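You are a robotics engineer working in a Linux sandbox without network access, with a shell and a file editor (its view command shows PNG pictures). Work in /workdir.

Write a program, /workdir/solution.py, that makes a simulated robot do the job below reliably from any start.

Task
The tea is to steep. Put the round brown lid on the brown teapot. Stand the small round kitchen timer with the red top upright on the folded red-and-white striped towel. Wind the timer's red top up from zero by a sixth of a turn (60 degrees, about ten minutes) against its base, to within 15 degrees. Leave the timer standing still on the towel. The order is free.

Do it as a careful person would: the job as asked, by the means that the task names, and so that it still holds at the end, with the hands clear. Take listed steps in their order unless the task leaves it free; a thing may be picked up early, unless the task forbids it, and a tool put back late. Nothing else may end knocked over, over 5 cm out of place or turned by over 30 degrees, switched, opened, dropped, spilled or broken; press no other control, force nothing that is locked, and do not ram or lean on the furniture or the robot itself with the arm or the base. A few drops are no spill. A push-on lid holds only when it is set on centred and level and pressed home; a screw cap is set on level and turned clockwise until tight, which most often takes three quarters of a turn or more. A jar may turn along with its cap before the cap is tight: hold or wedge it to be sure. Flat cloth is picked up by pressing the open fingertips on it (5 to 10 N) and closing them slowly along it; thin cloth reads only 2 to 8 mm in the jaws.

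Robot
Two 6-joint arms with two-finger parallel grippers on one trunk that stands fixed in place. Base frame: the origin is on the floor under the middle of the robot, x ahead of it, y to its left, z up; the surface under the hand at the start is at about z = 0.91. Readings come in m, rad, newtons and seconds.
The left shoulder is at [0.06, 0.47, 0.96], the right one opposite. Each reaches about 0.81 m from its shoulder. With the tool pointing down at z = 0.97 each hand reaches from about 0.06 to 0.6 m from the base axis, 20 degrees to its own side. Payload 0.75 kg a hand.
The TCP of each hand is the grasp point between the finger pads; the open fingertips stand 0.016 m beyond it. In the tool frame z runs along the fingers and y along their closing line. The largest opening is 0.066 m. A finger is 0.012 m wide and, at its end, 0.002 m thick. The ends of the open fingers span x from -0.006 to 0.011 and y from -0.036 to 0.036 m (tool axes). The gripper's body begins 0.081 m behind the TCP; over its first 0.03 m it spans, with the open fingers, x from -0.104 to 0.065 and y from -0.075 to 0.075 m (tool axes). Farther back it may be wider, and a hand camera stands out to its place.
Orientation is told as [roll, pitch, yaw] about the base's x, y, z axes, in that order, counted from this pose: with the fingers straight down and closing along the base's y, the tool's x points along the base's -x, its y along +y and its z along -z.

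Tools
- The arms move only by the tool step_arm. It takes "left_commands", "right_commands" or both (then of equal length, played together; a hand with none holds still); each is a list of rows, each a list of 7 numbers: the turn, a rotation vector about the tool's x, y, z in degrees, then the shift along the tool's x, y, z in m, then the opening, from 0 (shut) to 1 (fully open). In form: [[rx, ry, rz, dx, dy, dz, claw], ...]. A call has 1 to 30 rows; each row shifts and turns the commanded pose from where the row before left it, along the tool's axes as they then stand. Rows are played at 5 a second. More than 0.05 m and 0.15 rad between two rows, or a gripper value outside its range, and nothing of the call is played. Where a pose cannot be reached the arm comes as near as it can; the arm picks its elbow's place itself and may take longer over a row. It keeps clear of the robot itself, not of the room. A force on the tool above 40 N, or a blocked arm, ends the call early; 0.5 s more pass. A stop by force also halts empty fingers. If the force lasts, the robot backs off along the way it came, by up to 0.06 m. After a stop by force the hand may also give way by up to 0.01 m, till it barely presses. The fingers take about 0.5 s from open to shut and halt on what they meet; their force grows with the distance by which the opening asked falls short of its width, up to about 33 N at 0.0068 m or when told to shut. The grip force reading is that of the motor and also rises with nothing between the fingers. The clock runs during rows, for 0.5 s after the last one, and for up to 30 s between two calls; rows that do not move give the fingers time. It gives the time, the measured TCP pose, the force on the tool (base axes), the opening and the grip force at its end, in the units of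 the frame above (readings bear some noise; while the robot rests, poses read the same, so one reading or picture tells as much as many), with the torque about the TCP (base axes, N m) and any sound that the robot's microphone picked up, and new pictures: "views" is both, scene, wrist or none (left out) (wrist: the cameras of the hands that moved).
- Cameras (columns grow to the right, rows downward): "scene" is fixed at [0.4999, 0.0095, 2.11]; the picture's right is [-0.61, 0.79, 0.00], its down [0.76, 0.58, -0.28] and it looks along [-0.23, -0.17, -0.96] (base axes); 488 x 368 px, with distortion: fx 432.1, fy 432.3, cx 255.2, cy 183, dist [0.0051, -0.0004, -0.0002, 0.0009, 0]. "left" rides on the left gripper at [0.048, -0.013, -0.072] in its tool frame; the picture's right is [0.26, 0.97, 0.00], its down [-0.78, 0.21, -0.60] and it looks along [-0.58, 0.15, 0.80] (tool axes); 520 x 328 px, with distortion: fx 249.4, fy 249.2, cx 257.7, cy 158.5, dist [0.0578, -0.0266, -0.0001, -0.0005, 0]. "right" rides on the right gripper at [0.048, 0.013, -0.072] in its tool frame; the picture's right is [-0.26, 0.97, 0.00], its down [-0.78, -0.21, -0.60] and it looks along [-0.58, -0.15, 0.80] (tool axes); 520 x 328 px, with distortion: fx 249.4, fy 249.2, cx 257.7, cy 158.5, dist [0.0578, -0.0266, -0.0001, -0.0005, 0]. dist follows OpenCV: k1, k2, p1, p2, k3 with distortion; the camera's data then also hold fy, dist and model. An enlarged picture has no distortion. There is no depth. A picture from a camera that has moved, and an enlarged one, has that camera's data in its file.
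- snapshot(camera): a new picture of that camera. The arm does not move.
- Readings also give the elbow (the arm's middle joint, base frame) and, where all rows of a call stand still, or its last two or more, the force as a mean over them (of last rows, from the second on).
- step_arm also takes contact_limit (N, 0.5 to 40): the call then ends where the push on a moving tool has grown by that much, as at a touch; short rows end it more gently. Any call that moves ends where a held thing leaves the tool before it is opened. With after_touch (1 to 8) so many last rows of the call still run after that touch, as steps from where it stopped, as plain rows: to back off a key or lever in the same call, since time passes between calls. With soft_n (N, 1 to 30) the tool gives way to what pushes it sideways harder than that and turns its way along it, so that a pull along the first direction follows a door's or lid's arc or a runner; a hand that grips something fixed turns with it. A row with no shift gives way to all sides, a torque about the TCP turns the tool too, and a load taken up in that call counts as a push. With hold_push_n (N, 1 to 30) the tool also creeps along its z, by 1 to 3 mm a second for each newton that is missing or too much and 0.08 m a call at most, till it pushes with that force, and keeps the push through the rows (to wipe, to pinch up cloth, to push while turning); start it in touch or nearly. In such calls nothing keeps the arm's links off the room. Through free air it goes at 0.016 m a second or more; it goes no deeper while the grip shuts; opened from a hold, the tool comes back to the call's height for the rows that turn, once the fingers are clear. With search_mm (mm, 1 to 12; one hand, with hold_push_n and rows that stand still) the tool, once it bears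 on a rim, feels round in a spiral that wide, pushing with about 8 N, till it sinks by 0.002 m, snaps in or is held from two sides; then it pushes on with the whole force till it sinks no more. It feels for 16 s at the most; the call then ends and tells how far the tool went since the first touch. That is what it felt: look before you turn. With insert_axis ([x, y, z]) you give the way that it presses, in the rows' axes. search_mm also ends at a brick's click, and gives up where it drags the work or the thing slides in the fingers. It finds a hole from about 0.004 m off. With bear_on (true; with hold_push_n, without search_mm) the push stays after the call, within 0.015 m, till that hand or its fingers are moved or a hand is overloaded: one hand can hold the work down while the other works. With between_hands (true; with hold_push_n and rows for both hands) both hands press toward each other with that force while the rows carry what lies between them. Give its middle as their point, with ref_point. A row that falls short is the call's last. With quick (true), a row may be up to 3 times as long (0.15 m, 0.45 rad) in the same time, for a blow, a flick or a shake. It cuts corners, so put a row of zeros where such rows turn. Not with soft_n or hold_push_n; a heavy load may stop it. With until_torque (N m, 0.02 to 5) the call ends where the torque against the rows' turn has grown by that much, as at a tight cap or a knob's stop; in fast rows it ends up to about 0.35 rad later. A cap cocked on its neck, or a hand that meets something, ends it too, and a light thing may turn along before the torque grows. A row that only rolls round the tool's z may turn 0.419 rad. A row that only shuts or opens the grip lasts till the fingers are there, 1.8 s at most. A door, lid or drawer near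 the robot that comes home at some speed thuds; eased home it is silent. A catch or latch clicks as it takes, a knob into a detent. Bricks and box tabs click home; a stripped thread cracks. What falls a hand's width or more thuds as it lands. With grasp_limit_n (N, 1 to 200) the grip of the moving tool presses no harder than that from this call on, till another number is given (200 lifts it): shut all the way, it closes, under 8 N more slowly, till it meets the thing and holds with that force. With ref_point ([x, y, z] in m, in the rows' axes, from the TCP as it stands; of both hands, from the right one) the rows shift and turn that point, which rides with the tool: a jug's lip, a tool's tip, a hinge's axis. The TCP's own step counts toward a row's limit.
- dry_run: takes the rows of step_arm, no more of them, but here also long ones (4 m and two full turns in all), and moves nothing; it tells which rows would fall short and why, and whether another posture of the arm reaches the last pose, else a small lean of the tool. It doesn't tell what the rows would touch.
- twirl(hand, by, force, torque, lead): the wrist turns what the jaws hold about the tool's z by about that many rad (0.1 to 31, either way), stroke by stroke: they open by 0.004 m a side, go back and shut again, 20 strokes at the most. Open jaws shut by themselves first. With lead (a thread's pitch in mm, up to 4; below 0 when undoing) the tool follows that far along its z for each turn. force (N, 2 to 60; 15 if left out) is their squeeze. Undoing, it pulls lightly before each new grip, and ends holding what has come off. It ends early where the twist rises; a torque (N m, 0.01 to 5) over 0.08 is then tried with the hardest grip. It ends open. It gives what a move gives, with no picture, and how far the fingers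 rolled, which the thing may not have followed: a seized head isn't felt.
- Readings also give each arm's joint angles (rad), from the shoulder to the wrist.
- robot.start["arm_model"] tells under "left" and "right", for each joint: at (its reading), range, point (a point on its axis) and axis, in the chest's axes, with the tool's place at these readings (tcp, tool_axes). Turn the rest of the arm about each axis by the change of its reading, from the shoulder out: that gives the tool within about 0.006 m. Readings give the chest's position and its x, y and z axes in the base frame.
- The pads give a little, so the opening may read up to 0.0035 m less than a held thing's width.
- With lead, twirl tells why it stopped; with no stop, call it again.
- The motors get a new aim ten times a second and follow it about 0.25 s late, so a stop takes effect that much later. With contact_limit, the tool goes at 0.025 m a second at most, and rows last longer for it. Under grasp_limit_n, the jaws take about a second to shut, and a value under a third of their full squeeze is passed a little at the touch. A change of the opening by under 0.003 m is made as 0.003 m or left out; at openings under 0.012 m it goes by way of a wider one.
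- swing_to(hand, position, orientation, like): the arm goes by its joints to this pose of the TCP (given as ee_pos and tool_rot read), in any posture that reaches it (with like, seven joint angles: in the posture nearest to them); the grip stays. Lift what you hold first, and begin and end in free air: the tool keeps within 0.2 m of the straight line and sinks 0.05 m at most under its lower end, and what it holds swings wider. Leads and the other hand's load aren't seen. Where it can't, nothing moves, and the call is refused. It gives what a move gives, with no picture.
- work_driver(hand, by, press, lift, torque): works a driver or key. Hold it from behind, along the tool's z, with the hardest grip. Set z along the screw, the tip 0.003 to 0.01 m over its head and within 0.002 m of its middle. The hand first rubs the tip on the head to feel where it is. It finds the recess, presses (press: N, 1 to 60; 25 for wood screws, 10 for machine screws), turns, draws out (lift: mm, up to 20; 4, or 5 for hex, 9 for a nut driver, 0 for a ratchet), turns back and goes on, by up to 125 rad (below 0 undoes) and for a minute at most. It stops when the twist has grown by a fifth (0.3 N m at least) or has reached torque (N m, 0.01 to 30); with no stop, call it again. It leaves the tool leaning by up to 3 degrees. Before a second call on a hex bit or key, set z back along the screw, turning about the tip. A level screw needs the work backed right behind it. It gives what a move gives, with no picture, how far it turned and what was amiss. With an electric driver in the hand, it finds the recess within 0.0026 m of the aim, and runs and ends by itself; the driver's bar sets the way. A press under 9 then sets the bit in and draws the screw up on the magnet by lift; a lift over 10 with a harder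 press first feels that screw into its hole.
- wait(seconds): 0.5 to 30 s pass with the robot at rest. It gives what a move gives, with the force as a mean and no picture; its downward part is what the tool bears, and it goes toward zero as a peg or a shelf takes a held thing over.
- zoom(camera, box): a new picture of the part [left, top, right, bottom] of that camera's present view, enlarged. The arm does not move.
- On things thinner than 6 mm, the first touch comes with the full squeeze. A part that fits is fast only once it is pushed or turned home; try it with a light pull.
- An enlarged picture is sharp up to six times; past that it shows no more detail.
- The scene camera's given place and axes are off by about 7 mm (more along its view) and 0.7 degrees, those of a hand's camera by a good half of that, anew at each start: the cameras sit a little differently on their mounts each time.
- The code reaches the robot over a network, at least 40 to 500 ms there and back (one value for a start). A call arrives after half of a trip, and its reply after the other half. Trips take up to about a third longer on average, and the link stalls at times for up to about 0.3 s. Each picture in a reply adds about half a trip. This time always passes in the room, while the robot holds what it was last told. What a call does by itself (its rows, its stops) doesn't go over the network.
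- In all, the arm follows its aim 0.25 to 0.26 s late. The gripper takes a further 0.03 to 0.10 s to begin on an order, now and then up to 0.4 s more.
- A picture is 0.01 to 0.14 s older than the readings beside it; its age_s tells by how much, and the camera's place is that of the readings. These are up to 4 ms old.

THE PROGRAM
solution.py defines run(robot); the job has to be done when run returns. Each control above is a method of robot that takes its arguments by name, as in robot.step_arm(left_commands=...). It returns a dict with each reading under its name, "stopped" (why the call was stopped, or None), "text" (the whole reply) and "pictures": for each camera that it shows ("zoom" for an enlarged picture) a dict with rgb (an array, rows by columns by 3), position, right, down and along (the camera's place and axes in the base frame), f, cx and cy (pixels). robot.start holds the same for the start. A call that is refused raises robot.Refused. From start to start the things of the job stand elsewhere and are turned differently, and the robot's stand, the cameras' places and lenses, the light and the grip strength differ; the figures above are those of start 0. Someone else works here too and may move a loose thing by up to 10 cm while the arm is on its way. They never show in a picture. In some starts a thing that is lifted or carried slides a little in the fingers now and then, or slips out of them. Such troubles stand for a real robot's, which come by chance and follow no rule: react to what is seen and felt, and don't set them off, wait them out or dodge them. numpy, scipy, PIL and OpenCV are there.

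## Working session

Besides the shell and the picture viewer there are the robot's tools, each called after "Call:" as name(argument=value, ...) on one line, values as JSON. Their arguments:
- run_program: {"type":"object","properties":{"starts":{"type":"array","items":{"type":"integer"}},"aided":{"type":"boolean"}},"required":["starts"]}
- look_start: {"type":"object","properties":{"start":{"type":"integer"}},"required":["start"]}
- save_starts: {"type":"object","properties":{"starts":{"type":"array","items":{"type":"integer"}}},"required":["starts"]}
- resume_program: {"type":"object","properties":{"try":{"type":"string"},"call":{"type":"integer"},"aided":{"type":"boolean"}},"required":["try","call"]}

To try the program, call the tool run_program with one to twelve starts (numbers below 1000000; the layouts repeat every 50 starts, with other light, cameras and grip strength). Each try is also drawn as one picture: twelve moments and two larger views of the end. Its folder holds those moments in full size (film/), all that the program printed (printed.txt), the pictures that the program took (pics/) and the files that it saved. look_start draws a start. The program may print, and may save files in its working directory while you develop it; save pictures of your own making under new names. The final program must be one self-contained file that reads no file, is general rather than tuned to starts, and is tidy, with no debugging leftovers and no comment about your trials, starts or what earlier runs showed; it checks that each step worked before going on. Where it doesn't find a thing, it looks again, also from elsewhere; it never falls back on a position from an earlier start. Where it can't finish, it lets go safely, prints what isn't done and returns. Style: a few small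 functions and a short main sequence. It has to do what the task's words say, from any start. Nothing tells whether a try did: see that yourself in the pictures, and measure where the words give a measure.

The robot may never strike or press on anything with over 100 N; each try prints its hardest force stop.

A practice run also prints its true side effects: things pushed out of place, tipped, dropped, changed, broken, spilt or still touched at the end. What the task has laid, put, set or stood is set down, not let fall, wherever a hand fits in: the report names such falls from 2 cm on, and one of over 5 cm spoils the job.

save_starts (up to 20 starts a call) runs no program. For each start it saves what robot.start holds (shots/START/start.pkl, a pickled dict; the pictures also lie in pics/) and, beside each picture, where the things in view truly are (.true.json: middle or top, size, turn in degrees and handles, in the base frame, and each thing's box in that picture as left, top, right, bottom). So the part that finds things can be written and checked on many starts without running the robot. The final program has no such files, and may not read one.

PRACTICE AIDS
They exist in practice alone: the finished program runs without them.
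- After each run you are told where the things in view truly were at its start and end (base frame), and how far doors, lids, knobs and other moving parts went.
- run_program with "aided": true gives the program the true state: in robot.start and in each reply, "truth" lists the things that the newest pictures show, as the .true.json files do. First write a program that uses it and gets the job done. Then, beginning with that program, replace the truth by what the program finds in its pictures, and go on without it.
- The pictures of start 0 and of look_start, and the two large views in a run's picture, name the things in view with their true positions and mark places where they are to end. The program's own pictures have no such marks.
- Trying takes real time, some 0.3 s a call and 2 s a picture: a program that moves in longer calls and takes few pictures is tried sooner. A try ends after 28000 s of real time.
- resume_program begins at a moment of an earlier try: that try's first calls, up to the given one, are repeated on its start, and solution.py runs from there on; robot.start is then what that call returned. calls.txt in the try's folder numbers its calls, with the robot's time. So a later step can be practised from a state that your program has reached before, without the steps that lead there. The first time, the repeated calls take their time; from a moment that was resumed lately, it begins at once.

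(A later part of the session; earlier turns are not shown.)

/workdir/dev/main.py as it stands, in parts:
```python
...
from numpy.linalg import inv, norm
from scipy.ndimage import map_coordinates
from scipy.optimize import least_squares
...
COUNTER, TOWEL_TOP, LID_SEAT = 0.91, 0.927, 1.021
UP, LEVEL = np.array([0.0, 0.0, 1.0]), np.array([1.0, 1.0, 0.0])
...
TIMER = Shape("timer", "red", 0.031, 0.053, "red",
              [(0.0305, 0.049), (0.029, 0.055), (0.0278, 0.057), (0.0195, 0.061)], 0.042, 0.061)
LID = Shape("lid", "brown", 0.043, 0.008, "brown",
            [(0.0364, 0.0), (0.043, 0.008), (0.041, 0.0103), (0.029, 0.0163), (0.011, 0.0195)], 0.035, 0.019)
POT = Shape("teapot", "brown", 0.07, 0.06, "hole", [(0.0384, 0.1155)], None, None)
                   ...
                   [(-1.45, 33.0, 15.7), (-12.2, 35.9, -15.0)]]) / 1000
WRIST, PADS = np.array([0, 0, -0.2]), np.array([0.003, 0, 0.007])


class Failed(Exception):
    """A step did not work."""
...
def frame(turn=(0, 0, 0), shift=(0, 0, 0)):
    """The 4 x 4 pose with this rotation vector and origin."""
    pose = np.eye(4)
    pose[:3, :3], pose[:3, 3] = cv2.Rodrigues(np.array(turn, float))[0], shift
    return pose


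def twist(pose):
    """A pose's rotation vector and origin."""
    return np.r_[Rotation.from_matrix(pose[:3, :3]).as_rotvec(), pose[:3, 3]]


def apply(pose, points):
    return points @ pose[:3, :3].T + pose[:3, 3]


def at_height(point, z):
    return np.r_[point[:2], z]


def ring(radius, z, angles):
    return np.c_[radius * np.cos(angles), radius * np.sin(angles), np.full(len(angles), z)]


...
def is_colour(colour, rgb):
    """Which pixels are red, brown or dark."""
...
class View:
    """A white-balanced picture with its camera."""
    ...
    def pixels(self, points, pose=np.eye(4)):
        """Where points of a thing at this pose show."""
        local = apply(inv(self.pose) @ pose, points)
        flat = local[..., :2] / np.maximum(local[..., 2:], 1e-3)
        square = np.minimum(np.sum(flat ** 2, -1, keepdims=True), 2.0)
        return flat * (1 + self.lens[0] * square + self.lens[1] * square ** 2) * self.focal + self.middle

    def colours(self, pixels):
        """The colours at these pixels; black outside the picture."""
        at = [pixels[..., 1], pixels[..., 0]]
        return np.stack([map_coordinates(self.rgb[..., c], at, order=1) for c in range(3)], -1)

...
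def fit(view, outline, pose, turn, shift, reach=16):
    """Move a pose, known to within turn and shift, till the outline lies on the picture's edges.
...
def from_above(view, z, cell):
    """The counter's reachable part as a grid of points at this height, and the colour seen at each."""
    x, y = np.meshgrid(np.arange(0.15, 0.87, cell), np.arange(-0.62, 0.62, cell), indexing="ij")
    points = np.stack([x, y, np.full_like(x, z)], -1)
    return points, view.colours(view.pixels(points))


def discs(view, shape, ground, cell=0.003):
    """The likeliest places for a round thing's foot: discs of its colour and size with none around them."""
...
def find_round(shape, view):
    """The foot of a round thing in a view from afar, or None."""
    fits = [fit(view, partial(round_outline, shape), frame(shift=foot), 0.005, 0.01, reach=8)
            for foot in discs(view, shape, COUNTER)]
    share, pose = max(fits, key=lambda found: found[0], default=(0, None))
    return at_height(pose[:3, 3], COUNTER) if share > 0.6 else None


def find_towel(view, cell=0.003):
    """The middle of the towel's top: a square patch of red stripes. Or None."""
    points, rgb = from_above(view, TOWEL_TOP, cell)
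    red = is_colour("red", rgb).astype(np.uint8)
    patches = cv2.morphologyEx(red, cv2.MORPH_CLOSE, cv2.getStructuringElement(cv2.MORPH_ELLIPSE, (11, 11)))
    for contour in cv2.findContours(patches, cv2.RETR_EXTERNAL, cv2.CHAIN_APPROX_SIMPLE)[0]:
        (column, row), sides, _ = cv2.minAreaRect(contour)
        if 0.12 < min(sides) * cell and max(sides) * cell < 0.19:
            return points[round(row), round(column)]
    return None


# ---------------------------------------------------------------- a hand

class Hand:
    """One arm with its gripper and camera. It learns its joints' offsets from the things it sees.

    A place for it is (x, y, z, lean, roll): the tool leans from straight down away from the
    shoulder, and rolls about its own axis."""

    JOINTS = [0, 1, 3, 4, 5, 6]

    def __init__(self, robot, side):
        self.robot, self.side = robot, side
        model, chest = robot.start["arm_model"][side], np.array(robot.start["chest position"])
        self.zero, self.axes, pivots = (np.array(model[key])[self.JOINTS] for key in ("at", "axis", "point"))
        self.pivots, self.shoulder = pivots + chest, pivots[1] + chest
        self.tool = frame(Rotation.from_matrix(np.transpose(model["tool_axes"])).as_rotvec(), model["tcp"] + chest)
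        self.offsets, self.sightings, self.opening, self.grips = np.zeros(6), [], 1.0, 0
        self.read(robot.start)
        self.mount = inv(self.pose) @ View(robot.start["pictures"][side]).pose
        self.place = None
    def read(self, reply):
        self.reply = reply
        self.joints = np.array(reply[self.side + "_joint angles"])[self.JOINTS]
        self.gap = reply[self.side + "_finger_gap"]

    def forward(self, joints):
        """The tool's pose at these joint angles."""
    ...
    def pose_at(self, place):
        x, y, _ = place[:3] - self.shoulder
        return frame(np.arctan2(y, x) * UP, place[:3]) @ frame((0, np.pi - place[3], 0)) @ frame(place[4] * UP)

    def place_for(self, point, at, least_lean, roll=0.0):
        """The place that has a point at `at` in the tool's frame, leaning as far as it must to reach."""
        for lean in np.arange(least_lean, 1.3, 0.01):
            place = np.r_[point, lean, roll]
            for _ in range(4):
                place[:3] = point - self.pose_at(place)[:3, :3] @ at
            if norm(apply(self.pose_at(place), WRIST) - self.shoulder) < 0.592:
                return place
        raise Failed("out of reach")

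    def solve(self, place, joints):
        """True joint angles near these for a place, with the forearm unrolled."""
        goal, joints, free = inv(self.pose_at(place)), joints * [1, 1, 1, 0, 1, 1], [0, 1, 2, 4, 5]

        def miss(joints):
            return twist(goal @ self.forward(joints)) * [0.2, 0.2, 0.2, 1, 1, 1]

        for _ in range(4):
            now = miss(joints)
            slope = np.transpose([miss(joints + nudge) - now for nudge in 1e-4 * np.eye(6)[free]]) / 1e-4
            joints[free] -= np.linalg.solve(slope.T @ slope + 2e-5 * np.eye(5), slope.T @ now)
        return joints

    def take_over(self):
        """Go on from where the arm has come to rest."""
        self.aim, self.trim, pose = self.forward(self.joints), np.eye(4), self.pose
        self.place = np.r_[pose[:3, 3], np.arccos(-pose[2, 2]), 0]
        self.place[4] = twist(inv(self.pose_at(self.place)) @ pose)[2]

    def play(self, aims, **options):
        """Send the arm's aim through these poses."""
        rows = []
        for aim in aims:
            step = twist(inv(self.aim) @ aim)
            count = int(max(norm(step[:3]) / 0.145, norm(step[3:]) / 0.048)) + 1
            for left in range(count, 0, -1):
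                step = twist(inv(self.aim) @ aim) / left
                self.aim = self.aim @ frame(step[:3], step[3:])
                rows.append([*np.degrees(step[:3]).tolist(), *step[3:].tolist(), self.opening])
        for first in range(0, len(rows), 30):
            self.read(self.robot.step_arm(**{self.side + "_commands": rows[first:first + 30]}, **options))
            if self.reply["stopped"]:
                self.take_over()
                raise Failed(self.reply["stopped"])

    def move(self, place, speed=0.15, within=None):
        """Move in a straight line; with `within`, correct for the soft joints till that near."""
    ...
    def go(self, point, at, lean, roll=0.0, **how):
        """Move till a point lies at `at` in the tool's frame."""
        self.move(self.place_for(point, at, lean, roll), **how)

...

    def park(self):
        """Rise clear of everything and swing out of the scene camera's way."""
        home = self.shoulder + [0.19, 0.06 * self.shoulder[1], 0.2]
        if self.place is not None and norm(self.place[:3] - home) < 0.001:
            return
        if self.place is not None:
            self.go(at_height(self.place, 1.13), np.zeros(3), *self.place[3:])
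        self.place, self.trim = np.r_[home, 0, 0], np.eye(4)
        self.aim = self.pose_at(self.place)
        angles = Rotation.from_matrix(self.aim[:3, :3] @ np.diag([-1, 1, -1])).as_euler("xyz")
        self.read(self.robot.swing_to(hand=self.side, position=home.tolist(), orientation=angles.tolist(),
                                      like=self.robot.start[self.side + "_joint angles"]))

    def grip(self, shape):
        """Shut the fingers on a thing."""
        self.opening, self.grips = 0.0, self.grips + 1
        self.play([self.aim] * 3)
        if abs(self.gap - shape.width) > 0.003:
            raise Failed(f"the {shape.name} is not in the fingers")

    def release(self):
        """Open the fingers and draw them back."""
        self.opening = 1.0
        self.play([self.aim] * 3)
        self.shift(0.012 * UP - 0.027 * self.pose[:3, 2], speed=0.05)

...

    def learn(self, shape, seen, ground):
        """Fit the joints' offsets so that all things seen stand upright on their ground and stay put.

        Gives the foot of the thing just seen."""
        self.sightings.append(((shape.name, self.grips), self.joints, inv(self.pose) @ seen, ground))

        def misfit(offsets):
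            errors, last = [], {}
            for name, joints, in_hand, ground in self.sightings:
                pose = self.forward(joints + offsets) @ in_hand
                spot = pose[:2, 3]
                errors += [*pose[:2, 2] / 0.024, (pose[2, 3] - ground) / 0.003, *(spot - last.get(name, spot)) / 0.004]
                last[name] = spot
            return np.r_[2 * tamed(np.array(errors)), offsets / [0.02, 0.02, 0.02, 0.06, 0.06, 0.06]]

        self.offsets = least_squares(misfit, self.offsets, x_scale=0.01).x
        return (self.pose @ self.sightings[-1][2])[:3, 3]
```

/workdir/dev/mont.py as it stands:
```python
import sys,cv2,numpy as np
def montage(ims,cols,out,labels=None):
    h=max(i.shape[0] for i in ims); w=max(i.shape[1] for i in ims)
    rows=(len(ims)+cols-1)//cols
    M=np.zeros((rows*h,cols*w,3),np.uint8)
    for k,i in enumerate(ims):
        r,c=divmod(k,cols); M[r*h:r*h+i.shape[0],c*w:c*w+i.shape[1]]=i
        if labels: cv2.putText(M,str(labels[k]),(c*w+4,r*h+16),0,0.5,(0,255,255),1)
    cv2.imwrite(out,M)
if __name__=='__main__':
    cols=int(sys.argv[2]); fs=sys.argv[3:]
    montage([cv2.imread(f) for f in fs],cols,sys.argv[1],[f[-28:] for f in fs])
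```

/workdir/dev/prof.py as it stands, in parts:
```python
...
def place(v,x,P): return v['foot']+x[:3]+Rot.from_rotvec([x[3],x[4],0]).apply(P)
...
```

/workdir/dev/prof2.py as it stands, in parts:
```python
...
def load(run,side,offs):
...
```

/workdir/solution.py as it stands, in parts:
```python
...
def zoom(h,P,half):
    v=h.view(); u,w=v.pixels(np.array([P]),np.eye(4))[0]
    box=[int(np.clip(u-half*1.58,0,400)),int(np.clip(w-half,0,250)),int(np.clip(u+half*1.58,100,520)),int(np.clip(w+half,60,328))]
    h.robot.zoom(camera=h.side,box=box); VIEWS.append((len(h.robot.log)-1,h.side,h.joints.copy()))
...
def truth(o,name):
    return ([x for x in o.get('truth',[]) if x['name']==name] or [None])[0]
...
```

View /workdir/dev/m1.png

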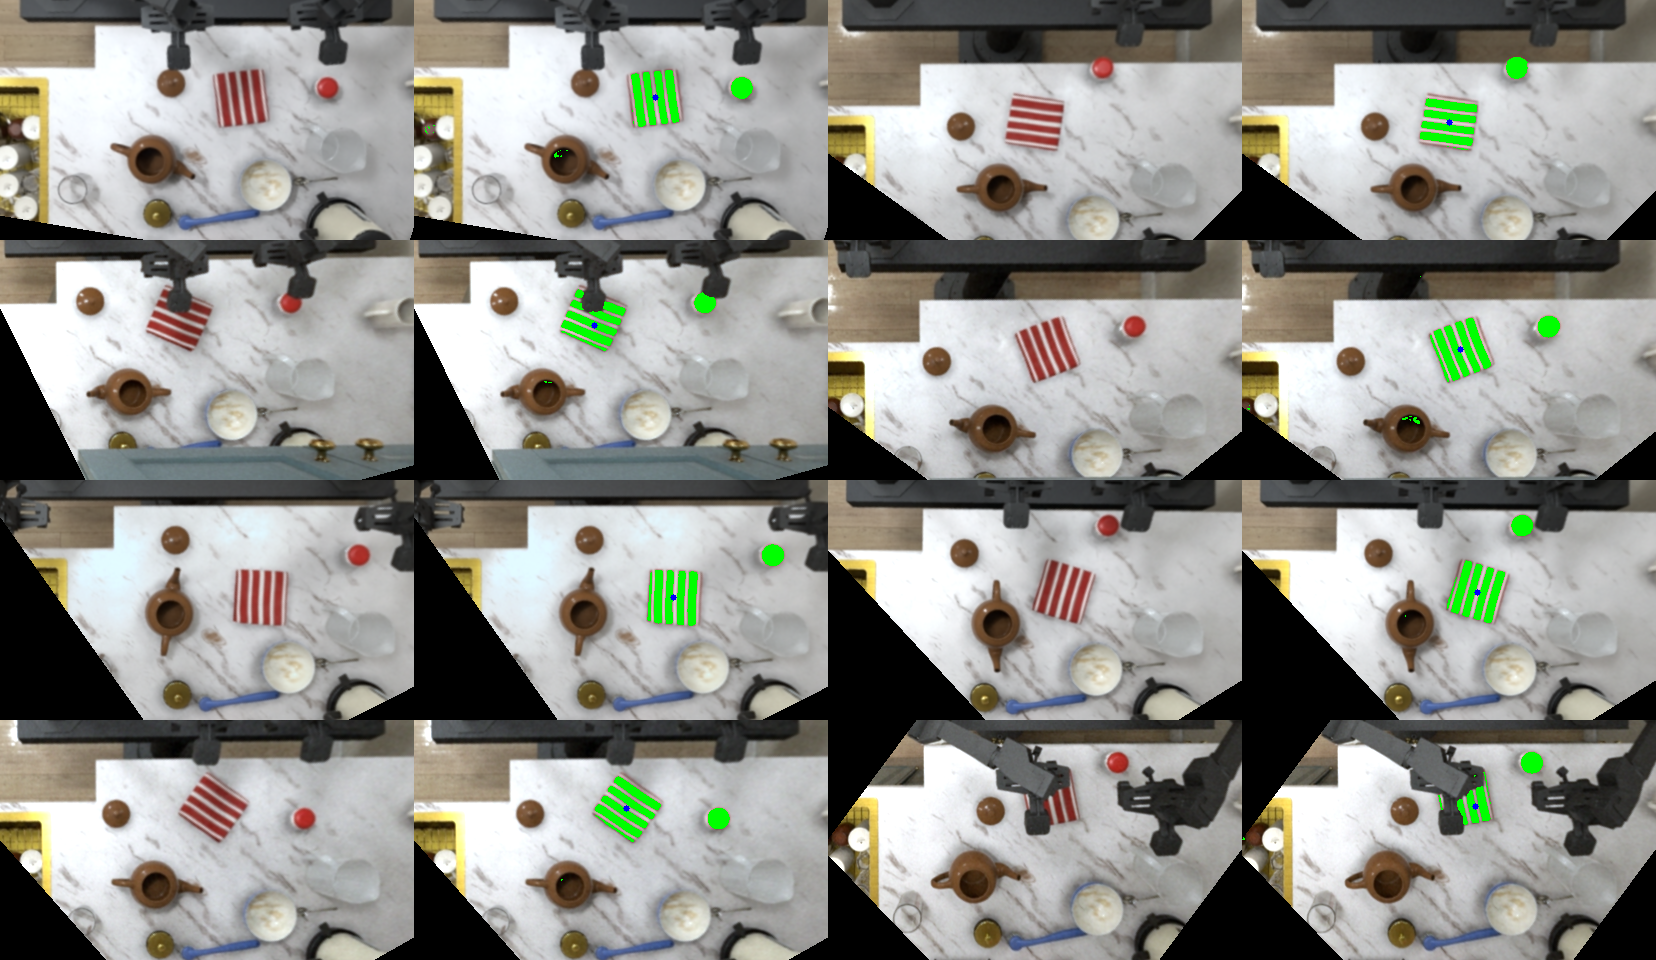

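```bash
cd /workdir; python - <<'E'
p='dev/main.py'; s=open(p).read()
def rep(a,b,cnt=1):
    global s
    assert s.count(a)>=1,a
    s=s.replace(a,b)
i=s.index('def find_towel'); j=s.index('# ---------------------------------------------------------------- a hand')
s=s[:i]+'''def find_towel(view, cell=0.003):
    """The middle of the towel's top, where the red stripes are densest. Or None."""
    points, rgb = from_above(view, TOWEL_TOP, cell)
    red = cv2.GaussianBlur(1.0 * is_colour("red", rgb), (0, 0), 0.05 / cell, borderType=cv2.BORDER_CONSTANT)
    return points[np.unravel_index(np.argmax(red), red.shape)] if red.max() > 0.38 else None


def unrolled(view, pose, low, high, angles):
    """The colours round the timer's side between two heights, a column for each angle."""
    return view.colours(view.pixels(np.array([ring(0.0306, z, angles) for z in np.linspace(low, high, 12)]), pose))


def read_scale(view, pose):
    """The direction of the timer's red mark and the angle that its scale shows there; None where unseen."""
    x, y, _ = apply(inv(pose), view.pose[:3, 3])
    angles = np.arctan2(y, x) + np.radians(np.arange(-60, 60.1, 0.5))
    base = unrolled(view, pose, 0.026, 0.031, angles).mean(0)
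    red = cv2.GaussianBlur((base[:, 0] - base[:, 1]) / (base[:, 0] + 20), (0, 0), 1.5).ravel()
    if red.max() < 0.3:
        return None, None
    mark = angles[np.argmax(red)]
    band = unrolled(view, pose, 0.0425, 0.0465, angles)[..., 1]
    ink = band.min(0) < 0.72 * maximum_filter1d(band.mean(0), 41)
    for (number,) in find_objects(label(binary_closing(ink, np.ones(9)))[0]):
        past, width = mark - np.mean(angles[number]), np.degrees(np.ptp(angles[number]))
        if abs(past) < np.radians(32) and 3 < width < 22 and 8 < number.start < number.stop < len(angles) - 8:
            return mark, past + (np.pi / 3 if width > 10 else 0)  # the wide "10" or the narrow "0"
    return mark, None


'''+s[j:]
rep("from scipy.ndimage import map_coordinates","from scipy.ndimage import binary_closing, find_objects, label, map_coordinates, maximum_filter1d")
rep('''    A place for it is (x, y, z, lean, roll): the tool leans from straight down away from the
    shoulder, and rolls about its own axis."""''','''    A place for it is (x, y, z, lean, roll, yaw): the tool leans from straight down away from the
    shoulder, rolls about its own axis and yaws about the upright."""''')
rep('''        return frame(np.arctan2(y, x) * UP, place[:3]) @ frame((0, np.pi - place[3], 0)) @ frame(place[4] * UP)
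''','''        lean, roll, yaw = place[3:]
        return frame((np.arctan2(y, x) + yaw) * UP, place[:3]) @ frame((0, np.pi - lean, 0)) @ frame(roll * UP)
''')
rep("def place_for(self, point, at, least_lean, roll=0.0):","def place_for(self, point, at, least_lean, roll=0.0, yaw=0.0):")
rep("place = np.r_[point, lean, roll]","place = np.r_[point, lean, roll, yaw]")
i=s.index('    def solve('); j=s.index('    def play(')
s=s[:i]+'''    def solve(self, place, joints):
        """True joint angles near these for a place; unless it yaws, with the forearm unrolled."""
        goal, free = inv(self.pose_at(place)), np.array([1, 1, 1, place[5] != 0, 1, 1])
        joints = joints * free

        def miss(joints):
            return twist(goal @ self.forward(joints)) * [0.2, 0.2, 0.2, 1, 1, 1]

        for _ in range(4):
            now = miss(joints)
            slope = np.transpose([miss(joints + nudge) - now for nudge in 1e-4 * np.diag(free)]) / 1e-4
            joints = joints - np.linalg.solve(slope.T @ slope + 2e-5 * np.eye(6), slope.T @ now)
        return joints

'''+s[j:]
rep("                self.take_over()\n","                self.aim, self.trim, self.place[:3] = self.forward(self.joints), np.eye(4), self.pose[:3, 3]\n")
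i=s.index('    def go('); j=s.index('    def park(')
s=s[:i]+'''    def go(self, point, at, lean, roll=0.0, yaw=0.0, **how):
        """Move till a point lies at `at` in the tool's frame."""
        self.move(self.place_for(point, at, lean, roll, yaw), **how)

    def shift(self, step, **how):
        self.move(self.place + np.r_[step, 0, 0, 0], **how)

'''+s[j:]
rep("np.r_[home, 0, 0], np.eye(4)","np.r_[home, 0, 0, 0], np.eye(4)")
rep("0.0195, 0.061)], 0.042, 0.061)","0.0195, 0.061)], 0.047, 0.061)")
rep("WRIST, PADS = np.array([0, 0, -0.2]), np.array([0.003, 0, 0.007])","WRIST, PADS = np.array([0, 0, -0.2]), np.array([0.003, 0, 0.007])\nNEAR, MIDWAY, FAR = np.array([(-0.015, 0, 0.06), (-0.03, 0, 0.11), (-0.07, 0, 0.17)])")
rep('''    def learn(self''','''    def zoom(self, point):
        """An enlarged picture of what lies round a point."""
        self.play([self.aim])
        view = View(self.robot.start["pictures"][self.side], self.pose @ self.mount)
        half = np.array([54, 34])
        middle = np.clip(view.pixels(point), half, view.rgb.shape[1::-1] - half).astype(int)
        reply = self.robot.zoom(camera=self.side, box=np.r_[middle - half, middle + half].tolist())
        return View(reply["pictures"]["zoom"], view.pose)

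    def learn(self''')
s+='''

# ---------------------------------------------------------------- handling

def sight(hand, shape, foot, slack=0.012):
    """Look at a thing that should stand within `slack` of `foot`. Gives where its foot is."""
    view = hand.view()
    ground = min(COUNTER, TOWEL_TOP, LID_SEAT, key=lambda z: abs(z - foot[2]))
    guesses = [guess for guess in (foot, *discs(view, shape, ground)) if norm(guess - foot) < slack]
    fits = [fit(view, partial(round_outline, shape), frame(shift=guess), 0.05, 0.02) for guess in guesses]
    share, seen = max(fits, key=lambda found: found[0])
    if share < 0.4 or norm(seen[:3, 3] - foot) > slack:
        raise Failed(f"the {shape.name} is not where it was")
    return hand.learn(shape, seen, ground)


def inspect(hand, shape, foot):
    """Measure a thing that was seen from afar, from two sides."""
    hand.go(foot + shape.height * UP, FAR, 0.1)
    foot = sight(hand, shape, foot, 0.1)
    hand.go(foot + shape.height * UP, MIDWAY, 0.5, roll=0.3)
    return sight(hand, shape, foot, 0.03)


def pick(hand, shape, foot, lean, yaw=0.0):
    """Look once more from near by, close in and grip. Gives the thing's pose in the tool's frame."""
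    hand.go(foot + shape.grip * UP, NEAR, lean, yaw=yaw)
    foot = sight(hand, shape, foot, 0.02)
    for short in (0.022, 0.01, 0):
        hand.go(foot + shape.grip * UP, PADS + short * UP, lean, yaw=yaw, speed=0.05, within=0.002)
    hand.grip(shape)
    return inv(hand.pose) @ frame(shift=foot)


def set_down(hand, shape, held, goal, z):
    """Bring a held thing over its goal at height z, lower it, feel that it is borne there and let go."""
    hand.go(at_height(apply(hand.pose, held[:3, 3]), z), held[:3, 3], hand.place[3], speed=0.08)
    share, seen = fit(hand.view(), partial(round_outline, shape), hand.pose @ held, 0.08, 0.004)
    if share > 0.25:  # it may have slid in the fingers
        held = inv(hand.pose) @ seen
    lean = np.arctan2(-held[0, 2], -held[2, 2])
    hand.go(at_height(goal, z), held[:3, 3], lean)
    hand.go(goal + 0.02 * UP, held[:3, 3], lean, speed=0.05, within=0.002)
    hand.go(goal + 0.01 * UP, held[:3, 3], lean, speed=0.03, within=0.0012)
    hand.shift(-0.018 * UP, speed=0.02)
    if abs(apply(hand.pose, held[:3, 3])[2] - goal[2]) > 0.004:
        raise Failed(f"the {shape.name} does not sit down there")
    hand.release()
'''
open(p,'w').write(s)
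E
cat > dev/log.py <<'E'


# ---- development logging
import pickle, functools, time as _time
class Recorder:
    def __init__(s, robot): s.r=robot; s.start=robot.start; s.Refused=robot.Refused; s.log=[('start',{},robot.start)]; s.t=0; s.truth={}
    def __getattr__(s, n):
        f=getattr(s.r,n)
        def g(**k):
            o=f(**k); s.log.append((n,k,{a:b for a,b in o.items() if a!='text'})); s.t=o.get('time',s.t)
            for x in o.get('truth',[]): s.truth[x['name']]=x
            if o.get('stopped'): say('STOPPED',n,o['stopped'])
            for l in o.get('text','').split('\n'):
                if any(w in l.lower() for w in ('sound','heard','thud','click','short')): say('TEXT',l)
            return o
        return g
OUT=open('out.txt','w'); REC=None; EXTRA=[]
def say(*a):
    print(f'{len(REC.log)-1:3} {REC.t:5.1f}',*[np.round(x,4) if isinstance(x,(np.ndarray,float,np.floating)) else x for x in a],file=OUT,flush=True)
def tru(*names):
    out=[]
    for n in names:
        t=REC.truth.get(n)
        if t: out.append(f"{n}:{t['now']}" if n=='dial' else f"{n}:{t['centre']} yaw{t['yaw']} tilt{t['tilt']}")
    return ' '.join(out)
NAMES={'timer':('kitchen timer','dial'),'lid':('teapot lid',),'teapot':('teapot',),'knob':('teapot lid',)}
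def peek(tag,*names):
    if 'truth' in REC.start: REC.snapshot(camera='scene'); say('   TRUE',tag,tru(*names))
def st(h,tag=''):
    m=twist(inv(h.pose_at(h.place))@h.pose)
    say(f"  {tag} {h.side[0]}",h.place.round(3),'miss',(m[3:]*1000).round(1),np.degrees(m[:3]).round(1),'trim',(h.trim[:3,3]*1000).round(1),'F',h.reply[h.side+'_wrist_force'],'gap',h.gap)
def _wrap(owner,name,after):
    f=getattr(owner,name) if isinstance(owner,type) else owner[name]
    @functools.wraps(f)
    def g(*a,**k):
        r=f(*a,**k); after(r,*a,**k); return r
    setattr(owner,name,g) if isinstance(owner,type) else owner.__setitem__(name,g)
_G=globals(); _fits=[]
_wrap(_G,'fit',lambda r,*a,**k:_fits.append(r))
def _learn(r,h,shape,seen,ground):
    share=[q for q,p in _fits if p is seen]; P=h.pose@h.sightings[-1][2]
    say('sight',h.side[0],shape.name,np.round(share,2),'raw',seen[:3,3],'->',r,np.degrees(P[:2,2]).round(1),'offs',np.degrees(h.offsets).round(1),tru(*NAMES[shape.name]))
_wrap(Hand,'learn',_learn)
def _move(r,h,place,speed=0.15,within=None):
    if within or speed<0.1: st(h,f'move {within}')
_wrap(Hand,'move',_move)
_wrap(Hand,'grip',lambda r,h,s:st(h,'grip'))
_wrap(Hand,'zoom',lambda r,h,p:EXTRA.append(('zoom',len(REC.log)-1,r.pose,p)))
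_wrap(_G,'read_scale',lambda r,v,p:(say('scale',[None if x is None else round(np.degrees(x),1) for x in r],'share',_fits[-1][0],tru('kitchen timer','dial')),EXTRA.append(('scale',len(REC.log)-1,v.pose,p))))
_run=run
def run(robot):
    global REC
    REC=Recorder(robot)
    try: _run(REC)
    finally: pickle.dump((REC.log,EXTRA),open('log.pkl','wb'))
E
cat > dev/mk.sh <<'E'
#!/bin/bash
cd /workdir; cat dev/main.py "$@" dev/log.py > solution.py
E
cat > dev/x5.py <<'E'

def read_dial(hand, foot, facing=0.0):
    for _ in range(6):
        x, y, _ = foot - hand.shoulder
        back = np.arctan2(-y, -x)
        eye = foot + ring(0.13, 0.26, np.array([back + facing]))[0]
        hand.go(eye, hand.mount[:3, 3], 0.0, roll=np.clip(-facing, -2.8, 2.8))
        view = hand.zoom(foot + 0.04 * UP)
        share, pose = fit(view, partial(round_outline, TIMER), frame(shift=foot), 0.01, 0.01, reach=40)
        mark, angle = read_scale(view, pose)
        if angle is not None:
            return angle, facing
        facing = ((facing + 1.7 if mark is None else mark - back) + np.pi) % (2 * np.pi) - np.pi
    return None, facing
def run(robot):
    L,R=Hand(robot,'left'),Hand(robot,'right')
    L.park(); R.park()
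    v=View(robot.snapshot(camera='scene')['pictures']['scene'])
    D,P,T,W=find_round(LID,v),find_round(POT,v),find_round(TIMER,v),find_towel(v); say(D,P,T,W)
    try:
        D=inspect(R,LID,D)
        R.go(P+0.119*UP,MIDWAY,0.4); P=sight(R,POT,P,0.05)
        lean=R.place_for(at_height(P,LID_SEAT+0.02+LID.grip),PADS,0.4)[3]; say('lean',lean)
        R.go(P+0.15*UP,np.array([-0.005,0,0.04]),lean); P=sight(R,POT,P,0.02)
        R.go(at_height(D,1.09),PADS,lean)
        held=pick(R,LID,D,lean); peek('picked','teapot lid')
        set_down(R,LID,held,at_height(P,LID_SEAT),1.06); peek('set','teapot lid','teapot')
        R.view(); R.go(P+0.14*UP,MIDWAY,0.5); R.zoom(P+0.13*UP); R.view()
        R.go(P+0.14*UP,NEAR,0.9); R.zoom(P+0.13*UP); R.view()
    except Failed as e: say('FAILED',e)
    R.park()
    T=inspect(L,TIMER,T); a,facing=read_dial(L,T)
    for lean,turn in ((0.4,1.1),(0.4,-0.6),(0.0,0.6)):
        held=pick(L,TIMER,T,lean,yaw=turn/2); peek('picked','kitchen timer','dial')
        T=apply(L.pose,held[:3,3])
        L.go(T+0.04*UP,PADS,lean,yaw=turn/2,speed=0.05); peek('pressed','kitchen timer','dial')
        L.go(T+0.04*UP,PADS,lean,yaw=-turn/2,speed=0.05); peek('turned','kitchen timer','dial')
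        L.release(); peek('released','kitchen timer','dial')
        a,facing=read_dial(L,T,facing)
    held=pick(L,TIMER,T,L.place_for(W+0.07*UP,PADS,0.4)[3])
    set_down(L,TIMER,held,W,0.955); L.park(); peek('end','kitchen timer','dial','folded tea towel')
E
dev/mk.sh dev/x5.py; python -c "import ast;ast.parse(open('/workdir/solution.py').read())"
```

```text
(no output)
```

Call:
run_program(starts=[5], aided=true)

```text
start 5: the program ran to its end; ended at 203 s after 154 calls; force stops 0; side effects: teapot lid is still touched; picture: runs/010_start5/film.png
truly, at the start (base frame, m): teapot lid middle [0.384, -0.305, 0.93], turned 80.0 degrees; teapot middle [0.62, -0.194, 0.969], turned 90.0 degrees; kitchen timer middle [0.308, 0.247, 0.927], turned -81.0 degrees; folded tea towel middle [0.363, -0.005, 0.918], turned -110.0 degrees; dial middle [0.308, 0.247, 0.958], turned to 0.0 degrees (shut 0.0, open 355.0); measuring jug middle [0.575, 0.285, 0.982], turned -130.0 degrees
truly, at the end (base frame, m): teapot lid middle [0.241, -0.496, 1.137], turned 45.0 degrees; teapot middle [0.62, -0.194, 0.969], turned 90.0 degrees; kitchen timer middle [0.367, 0.004, 0.944], turned -99.0 degrees; folded tea towel middle [0.363, -0.005, 0.918], turned -110.0 degrees; dial middle [0.367, 0.004, 0.974], turned to 48.4 degrees (shut 0.0, open 355.0); measuring jug middle [0.575, 0.285, 0.982], turned -130.0 degrees
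truly, parts that move: dial turns from 0 (shut) to 355 (open) degrees: 0 at the start, 0 to 61.6 on the way, 48.4 at the end; wide unit top drawer slides from 0 (shut) to 420 (open) mm: 0 at the start, 0 to 0 on the way, 0 at the end
```

```bash
cd /workdir; cat $(ls -d runs/*|tail -1)/out.txt | cut -c1-230
```

```text
  3   4.5 [ 0.375  -0.2987  0.91  ] [ 0.6109 -0.1879  0.91  ] [0.3029 0.2525 0.91  ] [0.36  0.007 0.927]
  5   8.3 sight r lid [1.] raw [ 0.3837 -0.3066  0.9091] -> [ 0.3771 -0.3022  0.9099] [-0.1  0. ] offs [ 0.  -0.2 -0.2  1.1  0.8  0.1] teapot lid:[0.384, -0.305, 0.93] yaw80.0 tilt0
  7  11.1 sight r lid [0.95] raw [ 0.3799 -0.3034  0.909 ] -> [ 0.3829 -0.3035  0.9098] [0.  0.2] offs [-0.   0.  -0.2  1.   0.2  2.4] teapot lid:[0.384, -0.305, 0.93] yaw80.0 tilt0
  9  15.1 sight r teapot [0.82] raw [ 0.6164 -0.1893  0.9095] -> [ 0.6163 -0.1892  0.9099] [0.1 0.2] offs [-0.  -0.  -0.2  1.   0.1  2.5] teapot:[0.62, -0.194, 0.969] yaw90.0 tilt0
  9  15.1 lean 0.57
 11  17.6 sight r teapot [0.66] raw [ 0.6189 -0.187   0.9104] -> [ 0.6185 -0.187   0.9102] [-0.6 -0.2] offs [-0.  -0.  -0.2  1.1  0.2  2.3] teapot:[0.62, -0.194, 0.969] yaw90.0 tilt0
 14  22.9 sight r lid [0.88] raw [ 0.3829 -0.3032  0.9095] -> [ 0.383  -0.3032  0.9096] [-0.1 -0. ] offs [-0.   0.  -0.3  1.1  0.2  2.3] teapot lid:[0.384, -0.305, 0.93] yaw80.0 tilt0
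 16  25.6   move 0.002 r [ 0.371 -0.309  0.971  0.57   0.     0.   ] miss [1.6 0.5 0.7] [0.1 0.2 0.1] trim [-7.3 -0.5 -1.8] F [-10.3, -5.9, -1.8] gap 0.0661
 17  26.7   move 0.002 r [ 0.377 -0.306  0.961  0.57   0.     0.   ] miss [-1.   0.8 -0.8] [ 0.  -0.3  0.1] trim [-7.3 -0.5 -1.8] F [-8.0, -2.8, 0.4] gap 0.0661
 22  31.6   move 0.002 r [ 0.382 -0.304  0.952  0.57   0.     0.   ] miss [-0.2 -1.   1.3] [0.3 0.1 0. ] trim [-2.  -0.1  0.5] F [0.2, -0.7, 1.7] gap 0.0661
 23  33.3   grip r [ 0.382 -0.304  0.952  0.57   0.     0.   ] miss [ 0.2 -0.9  0.7] [0.2 0.2 0. ] trim [-2.  -0.1  0.5] F [-1.8, -0.8, 5.8] gap 0.0186
 24  33.3    TRUE picked teapot lid:[0.384, -0.305, 0.93] yaw81.0 tilt0
 25  36.5   move None r [ 0.382 -0.305  1.102  0.57   0.     0.   ] miss [ 8.6  0.8 14. ] [-0.1  2.3 -0.2] trim [0. 0. 0.] F [0.1, 0.9, -9.5] gap 0.0186
 32  44.9 FAILED something is in the hand's way
 36  51.4 sight l timer [1.] raw [0.3038 0.2362 0.9154] -> [0.3007 0.2406 0.9101] [ 0. -0.] offs [-0.   0.3  0.4 -0.2  0.4 -0. ] kitchen timer:[0.308, 0.247, 0.927] yaw-81.0 tilt0 dial:0.0
 38  54.1 sight l timer [1.] raw [0.3024 0.245  0.9112] -> [0.3019 0.2477 0.9105] [ 0.3 -0.4] offs [ 0.  -0.1  0.7 -0.4  0.6  2.5] kitchen timer:[0.308, 0.247, 0.927] yaw-81.0 tilt0 dial:0.0
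 41  57.0 scale [np.float64(188.1), np.float64(0.2)] share 0.775 kitchen timer:[0.308, 0.247, 0.927] yaw-81.0 tilt0 dial:0.0
 43  60.4 sight l timer [1.] raw [0.2998 0.2465 0.9098] -> [0.2994 0.2483 0.9103] [0.7 0. ] offs [ 0.  -0.4  0.9 -0.5  0.7  2.4] kitchen timer:[0.308, 0.247, 0.927] yaw-81.0 tilt0 dial:0.0
 46  64.1   move 0.002 l [0.291 0.25  0.985 0.4   0.    0.55 ] miss [-1.3 -0.3  0.3] [ 0.1 -0.  -0.2] trim [-5.7 -1.3 -2.5] F [-6.4, 9.1, -5.2] gap 0.0661
 48  66.1   move 0.002 l [0.296 0.249 0.974 0.4   0.    0.55 ] miss [-1.1  0.   0.1] [ 0.1 -0.1 -0.1] trim [-1.8  0.8  1.2] F [-0.6, -1.5, 7.6] gap 0.0661
 49  67.1   move 0.002 l [0.299 0.248 0.965 0.4   0.    0.55 ] miss [-1.6  0.3 -0.4] [ 0.1  0.2 -0.1] trim [-1.8  0.8  1.2] F [-0.1, -2.4, 7.5] gap 0.0661
 50  68.6   grip l [0.299 0.248 0.965 0.4   0.    0.55 ] miss [-1.4  0.3  0.2] [ 0.2  0.  -0. ] trim [-1.8  0.8  1.2] F [-3.8, 1.5, 5.2] gap 0.0612
 51  68.6    TRUE picked kitchen timer:[0.308, 0.246, 0.927] yaw-82.0 tilt0 dial:1.6
 52  69.8   move None l [0.299 0.248 0.958 0.4   0.    0.55 ] miss [-6.7 -0.7 -5.3] [ 0.6 -0.9  0. ] trim [-1.8  0.8  1.2] F [-1.5, -1.9, 20.0] gap 0.0612
 53  69.8    TRUE pressed kitchen timer:[0.311, 0.245, 0.927] yaw-80.0 tilt0 dial:3.5
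 54  72.8   move None l [ 0.299  0.248  0.958  0.4    0.    -0.55 ] miss [-6.   2.2 -4.4] [-1.5 -1.7 -0.6] trim [-1.8  0.8  1.2] F [-6.9, 5.5, 10.2] gap 0.0612
 55  72.8    TRUE turned kitchen timer:[0.31, 0.243, 0.927] yaw-84.0 tilt0 dial:61.6
 57  76.2   move None l [ 0.296  0.258  0.995  0.4    0.    -0.55 ] miss [ 4.6 -2.1 12.9] [ 1.2  1.6 -0.6] trim [-1.8  0.8  1.2] F [0.3, -2.6, -10.4] gap 0.0661
 58  76.2    TRUE released kitchen timer:[0.305, 0.243, 0.927] yaw-81.0 tilt0 dial:60.4
 61  79.5 scale [None, None] share 0.7125 kitchen timer:[0.305, 0.243, 0.927] yaw-81.0 tilt0 dial:60.1
 64  84.4 scale [np.float64(-171.5), np.float64(58.0)] share 0.7875 kitchen timer:[0.305, 0.243, 0.927] yaw-81.0 tilt0 dial:59.6
 66  89.6 sight l timer [1.] raw [0.2989 0.2471 0.9106] -> [0.2989 0.2468 0.9106] [-0.  -0.6] offs [ 0.  -0.4  0.9 -0.5  0.6  2.5] kitchen timer:[0.305, 0.243, 0.927] yaw-81.0 tilt0 dial:59.1
 69  93.3   move 0.002 l [ 0.295  0.254  0.985  0.4    0.    -0.3  ] miss [-1.6 -0.2  0.1] [ 0.1 -0.2  0.1] trim [-6.9  2.6 -3.7] F [-9.4, 6.6, -4.5] gap 0.0661
 72  96.3   move 0.002 l [ 0.297  0.25   0.974  0.4    0.    -0.3  ] miss [-0.   0.1  1. ] [-0.1 -0.1  0.1] trim [-1.1  0.2 -0. ] F [1.3, 0.0, 6.1] gap 0.0661
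 73  97.3   move 0.002 l [ 0.299  0.247  0.965  0.4    0.    -0.3  ] miss [ 0.   0.8 -0.7] [-0.2  0.  -0.2] trim [-1.1  0.2 -0. ] F [1.2, 1.0, 6.8] gap 0.0661
 74  98.8   grip l [ 0.299  0.247  0.965  0.4    0.    -0.3  ] miss [-0.1  1.  -0. ] [-0.2  0.  -0. ] trim [-1.1  0.2 -0. ] F [0.9, 1.0, 6.4] gap 0.0608
 75  98.8    TRUE picked kitchen timer:[0.307, 0.244, 0.927] yaw-81.0 tilt0 dial:57.4
 76 100.2   move None l [ 0.299  0.247  0.958  0.4    0.    -0.3  ] miss [-4.7  1.3 -5.5] [-0.4 -0.8 -0.2] trim [-1.1  0.2 -0. ] F [0.8, 1.3, 19.0] gap 0.0608
 77 100.2    TRUE pressed kitchen timer:[0.309, 0.242, 0.927] yaw-84.0 tilt0 dial:53.8
 78 102.3   move None l [0.299 0.247 0.958 0.4   0.    0.3  ] miss [-5.2 -0.8 -5.1] [ 0.9 -1.6  0.1] trim [-1.1  0.2 -0. ] F [-3.0, 4.1, 7.3] gap 0.0608
 79 102.3    TRUE turned kitchen timer:[0.31, 0.242, 0.927] yaw-81.0 tilt0 dial:23.4
 81 105.7   move None l [0.289 0.252 0.995 0.4   0.    0.3  ] miss [ 6.6  1.5 11.2] [-0.8  1.8 -0.2] trim [-1.1  0.2 -0. ] F [1.8, -0.4, -9.3] gap 0.0661
 82 105.7    TRUE released kitchen timer:[0.31, 0.244, 0.927] yaw-83.0 tilt0 dial:23.1
 85 110.5 scale [np.float64(-173.7), None] share 0.775 kitchen timer:[0.31, 0.244, 0.927] yaw-83.0 tilt0 dial:22.6
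 88 114.0 scale [np.float64(-173.6), np.float64(22.7)] share 0.725 kitchen timer:[0.31, 0.244, 0.927] yaw-83.0 tilt0 dial:22.3
 90 117.7 sight l timer [0.94] raw [0.3028 0.2453 0.91  ] -> [0.3027 0.2455 0.91  ] [-0.3  0.3] offs [ 0.  -0.4  0.9 -0.5  0.7  2.5] kitchen timer:[0.31, 0.244, 0.927] yaw-83.0 tilt0 dial:21.9
 91 119.5   move 0.002 l [0.305 0.244 0.986 0.    0.    0.3  ] miss [ 1.8 -0.3  0.6] [-0.   0.3  0.2] trim [0. 0. 0.] F [0.6, -2.4, 6.6] gap 0.0661
 95 123.5   move 0.002 l [0.305 0.244 0.974 0.    0.    0.3  ] miss [ 0.1 -0.6  1.4] [-0.   0.2 -0.1] trim [-3.8  0.8 -4.6] F [-8.1, 7.4, -6.7] gap 0.0661
 97 125.5   move 0.002 l [0.305 0.244 0.964 0.    0.    0.3  ] miss [-1.2  0.  -1.6] [ 0.2 -0.5 -0.2] trim [-2.4  0.9 -1. ] F [0.4, -2.1, 6.1] gap 0.0661
 98 127.0   grip l [0.305 0.244 0.964 0.    0.    0.3  ] miss [-1.2  0.  -1.6] [ 0.2 -0.5 -0.2] trim [-2.4  0.9 -1. ] F [-0.9, -0.7, 7.4] gap 0.0608
 99 127.0    TRUE picked kitchen timer:[0.309, 0.244, 0.927] yaw-83.0 tilt0 dial:21.2
100 128.3   move None l [0.305 0.244 0.957 0.    0.    0.3  ] miss [-1.5 -0.1 -8.2] [ 0.3 -0.9 -0.2] trim [-2.4  0.9 -1. ] F [3.4, -1.8, 23.7] gap 0.0608
101 128.3    TRUE pressed kitchen timer:[0.309, 0.244, 0.927] yaw-83.0 tilt0 dial:21.2
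102 130.4   move None l [ 0.304  0.243  0.957  0.     0.    -0.3  ] miss [-1.4  0.3 -7.6] [-0.1 -1.  -0.5] trim [-2.4  0.9 -1. ] F [-0.2, 0.3, 21.1] gap 0.0608
103 130.4    TRUE turned kitchen timer:[0.31, 0.244, 0.927] yaw-83.0 tilt0 dial:55.8
105 133.8   move None l [ 0.304  0.243  0.996  0.     0.    -0.3  ] miss [ 1.6 -0.7 14.3] [ 0.7  1.6 -0.2] trim [-2.4  0.9 -1. ] F [-0.3, -1.7, -8.9] gap 0.0661
106 133.8    TRUE released kitchen timer:[0.31, 0.244, 0.927] yaw-83.0 tilt0 dial:55.3
109 137.6 scale [None, None] share 0.8 kitchen timer:[0.31, 0.244, 0.927] yaw-83.0 tilt0 dial:54.9
112 142.5 scale [None, None] share 0.8125 kitchen timer:[0.31, 0.244, 0.927] yaw-83.0 tilt0 dial:54.4
116 152.7 scale [None, None] share 0.7375 kitchen timer:[0.31, 0.244, 0.927] yaw-83.0 tilt0 dial:53.4
119 157.6 scale [None, None] share 0.6375 kitchen timer:[0.31, 0.244, 0.927] yaw-83.0 tilt0 dial:52.9
122 162.5 scale [np.float64(-173.9), np.float64(52.0)] share 0.7875 kitchen timer:[0.31, 0.244, 0.927] yaw-83.0 tilt0 dial:52.4
124 167.0 sight l timer [1.] raw [0.3021 0.246  0.9108] -> [0.3021 0.2461 0.9107] [ 0.2 -0.1] offs [ 0.  -0.4  0.9 -0.5  0.7  2.5] kitchen timer:[0.31, 0.244, 0.927] yaw-83.0 tilt0 dial:52.0
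126 169.8   move 0.002 l [0.296 0.252 0.986 0.4   0.    0.   ] miss [ 0.8 -0.5  1. ] [0.3 0.3 0.1] trim [-6.1  0.6 -2.1] F [-8.8, 6.4, -3.9] gap 0.0661
133 176.5   move 0.002 l [0.299 0.249 0.975 0.4   0.    0.   ] miss [ 0.9 -0.2  1.5] [ 0.1  0.2 -0.1] trim [-7.4  0.7 -7.1] F [3.0, -2.0, -3.0] gap 0.0661
136 179.5   move 0.002 l [0.302 0.246 0.965 0.4   0.    0.   ] miss [-0.1  0.8 -0. ] [-0.2 -0.3 -0. ] trim [-0.9 -0.1  1.3] F [0.9, 1.3, 5.7] gap 0.0661
137 181.0   grip l [0.302 0.246 0.965 0.4   0.    0.   ] miss [0.1 0.4 0.6] [-0.2 -0.2  0.1] trim [-0.9 -0.1  1.3] F [0.6, 0.4, 6.1] gap 0.0612
138 182.3   move None l [0.303 0.246 1.009 0.4   0.    0.   ] miss [10.3 -0.4 14. ] [0.  2.4 0.1] trim [0. 0. 0.] F [0.5, -2.6, -10.7] gap 0.0612
147 192.4   move 0.002 l [0.36  0.007 1.001 0.397 0.    0.   ] miss [ 0.5 -0.6  3.1] [-0.   0.2  0. ] trim [ -9.2   1.4 -18.2] F [7.3, -9.5, -1.8] gap 0.0612
148 193.6   move 0.0012 l [0.36  0.007 0.991 0.397 0.    0.   ] miss [-0.1 -0.6 -0. ] [-0.   0.2  0. ] trim [ -9.2   1.4 -18.2] F [9.0, -13.4, 2.9] gap 0.0612
149 195.3   move None l [0.36  0.007 0.973 0.397 0.    0.   ] miss [-4.5 -0.2 -9.1] [-0.1 -1.1  0.1] trim [ -9.2   1.4 -18.2] F [7.7, -13.2, 10.6] gap 0.0612
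151 198.3   move None l [0.354 0.016 1.01  0.397 0.    0.   ] miss [3.  0.6 9.7] [-0.1  1.   0. ] trim [ -9.2   1.4 -18.2] F [-0.5, -1.9, -8.0] gap 0.0661
154 202.1    TRUE end kitchen timer:[0.367, 0.004, 0.944] yaw-99.0 tilt0 dial:48.4 folded tea towel:[0.363, -0.005, 0.918] yaw-110.0 tilt0
```

```bash
cd /workdir; ls runs/010_start5/pics/*zoom.png | xargs python dev/mont.py dev/m1.png 3; python - <<'E'
import pickle,numpy as np
log,ex=pickle.load(open('/workdir/runs/010_start5/log.pkl','rb'))
for i in range(24,34):
    n,k,o=log[i]; print(i,n,len(k.get('right_commands',[])),np.round(np.sum(k.get('right_commands',[[0]*7]),0),4),o.get('right_ee_pos'),o.get('right_joint angles'),o.get('right_wrist_force'))
E
```

```text
24 snapshot 0 [0 0 0 0 0 0 0] None None None
25 step_arm 10 [ 0.4525  0.1591  0.6724 -0.0789 -0.0083 -0.1259  0.    ] [0.3844, -0.3068, 1.0842] [0.475, -0.321, 0.0, 1.915, -0.017, 1.018, -0.044] [0.1, 0.9, -9.5]
26 step_arm 1 [ 0. -0.  0.  0.  0.  0.  0.] [0.3843, -0.3066, 1.0852] [0.475, -0.321, 0.0, 1.913, -0.017, 1.019, -0.044] [0.7, 0.7, -10.0]
27 step_arm 9 [ 0.3792 -2.4226  0.5081 -0.2149 -0.011   0.1455  0.    ] [0.6152, -0.1909, 1.0888] [0.471, 0.628, 0.0, 0.646, -0.019, 1.285, -0.042] [-25.6, -12.4, -13.6]
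28 step_arm 2 [-1.0100e-01  2.2893e+00 -2.9700e-02  9.4000e-03  7.0000e-04  1.6400e-02
  0.0000e+00] [0.6181, -0.1905, 1.0765] [0.471, 0.651, 0.0, 0.639, -0.021, 1.288, -0.042] [4.7, 2.3, 6.7]
29 step_arm 1 [-0.0525 -0.3851  0.146  -0.0012 -0.0006 -0.0025  0.    ] [0.6181, -0.1896, 1.0736] [0.471, 0.656, 0.0, 0.639, -0.016, 1.29, -0.042] [-11.4, -4.7, -3.8]
30 step_arm 1 [ 0.1674 -0.7061  0.0819 -0.0024 -0.0014 -0.0048  0.    ] [0.6191, -0.1907, 1.0716] [0.469, 0.656, 0.0, 0.646, -0.023, 1.283, -0.037] [-6.0, -2.4, -4.6]
31 step_arm 1 [-1.911e-01 -7.057e-01 -1.332e-01 -2.900e-03  7.000e-04 -6.500e-03
  0.000e+00] [0.6196, -0.1902, 1.0706] [0.469, 0.656, 0.0, 0.651, -0.021, 1.278, -0.037] [5.1, 3.7, -0.7]
32 step_arm 1 [-1.032e-01 -7.059e-01 -1.591e-01 -3.200e-03  4.000e-04 -7.600e-03
  0.000e+00] [0.6184, -0.1889, 1.0704] [0.469, 0.654, 0.0, 0.651, -0.012, 1.279, -0.042] [27.4, 13.5, 8.8]
33 step_arm 2 [ 4.957e-01 -4.938e+00  1.209e-01 -1.830e-02 -1.000e-03 -1.820e-02
  0.000e+00] [0.6235, -0.1877, 1.0915] [0.469, 0.628, 0.0, 0.656, -0.019, 1.225, -0.042] [11.3, 5.6, -0.8]
```

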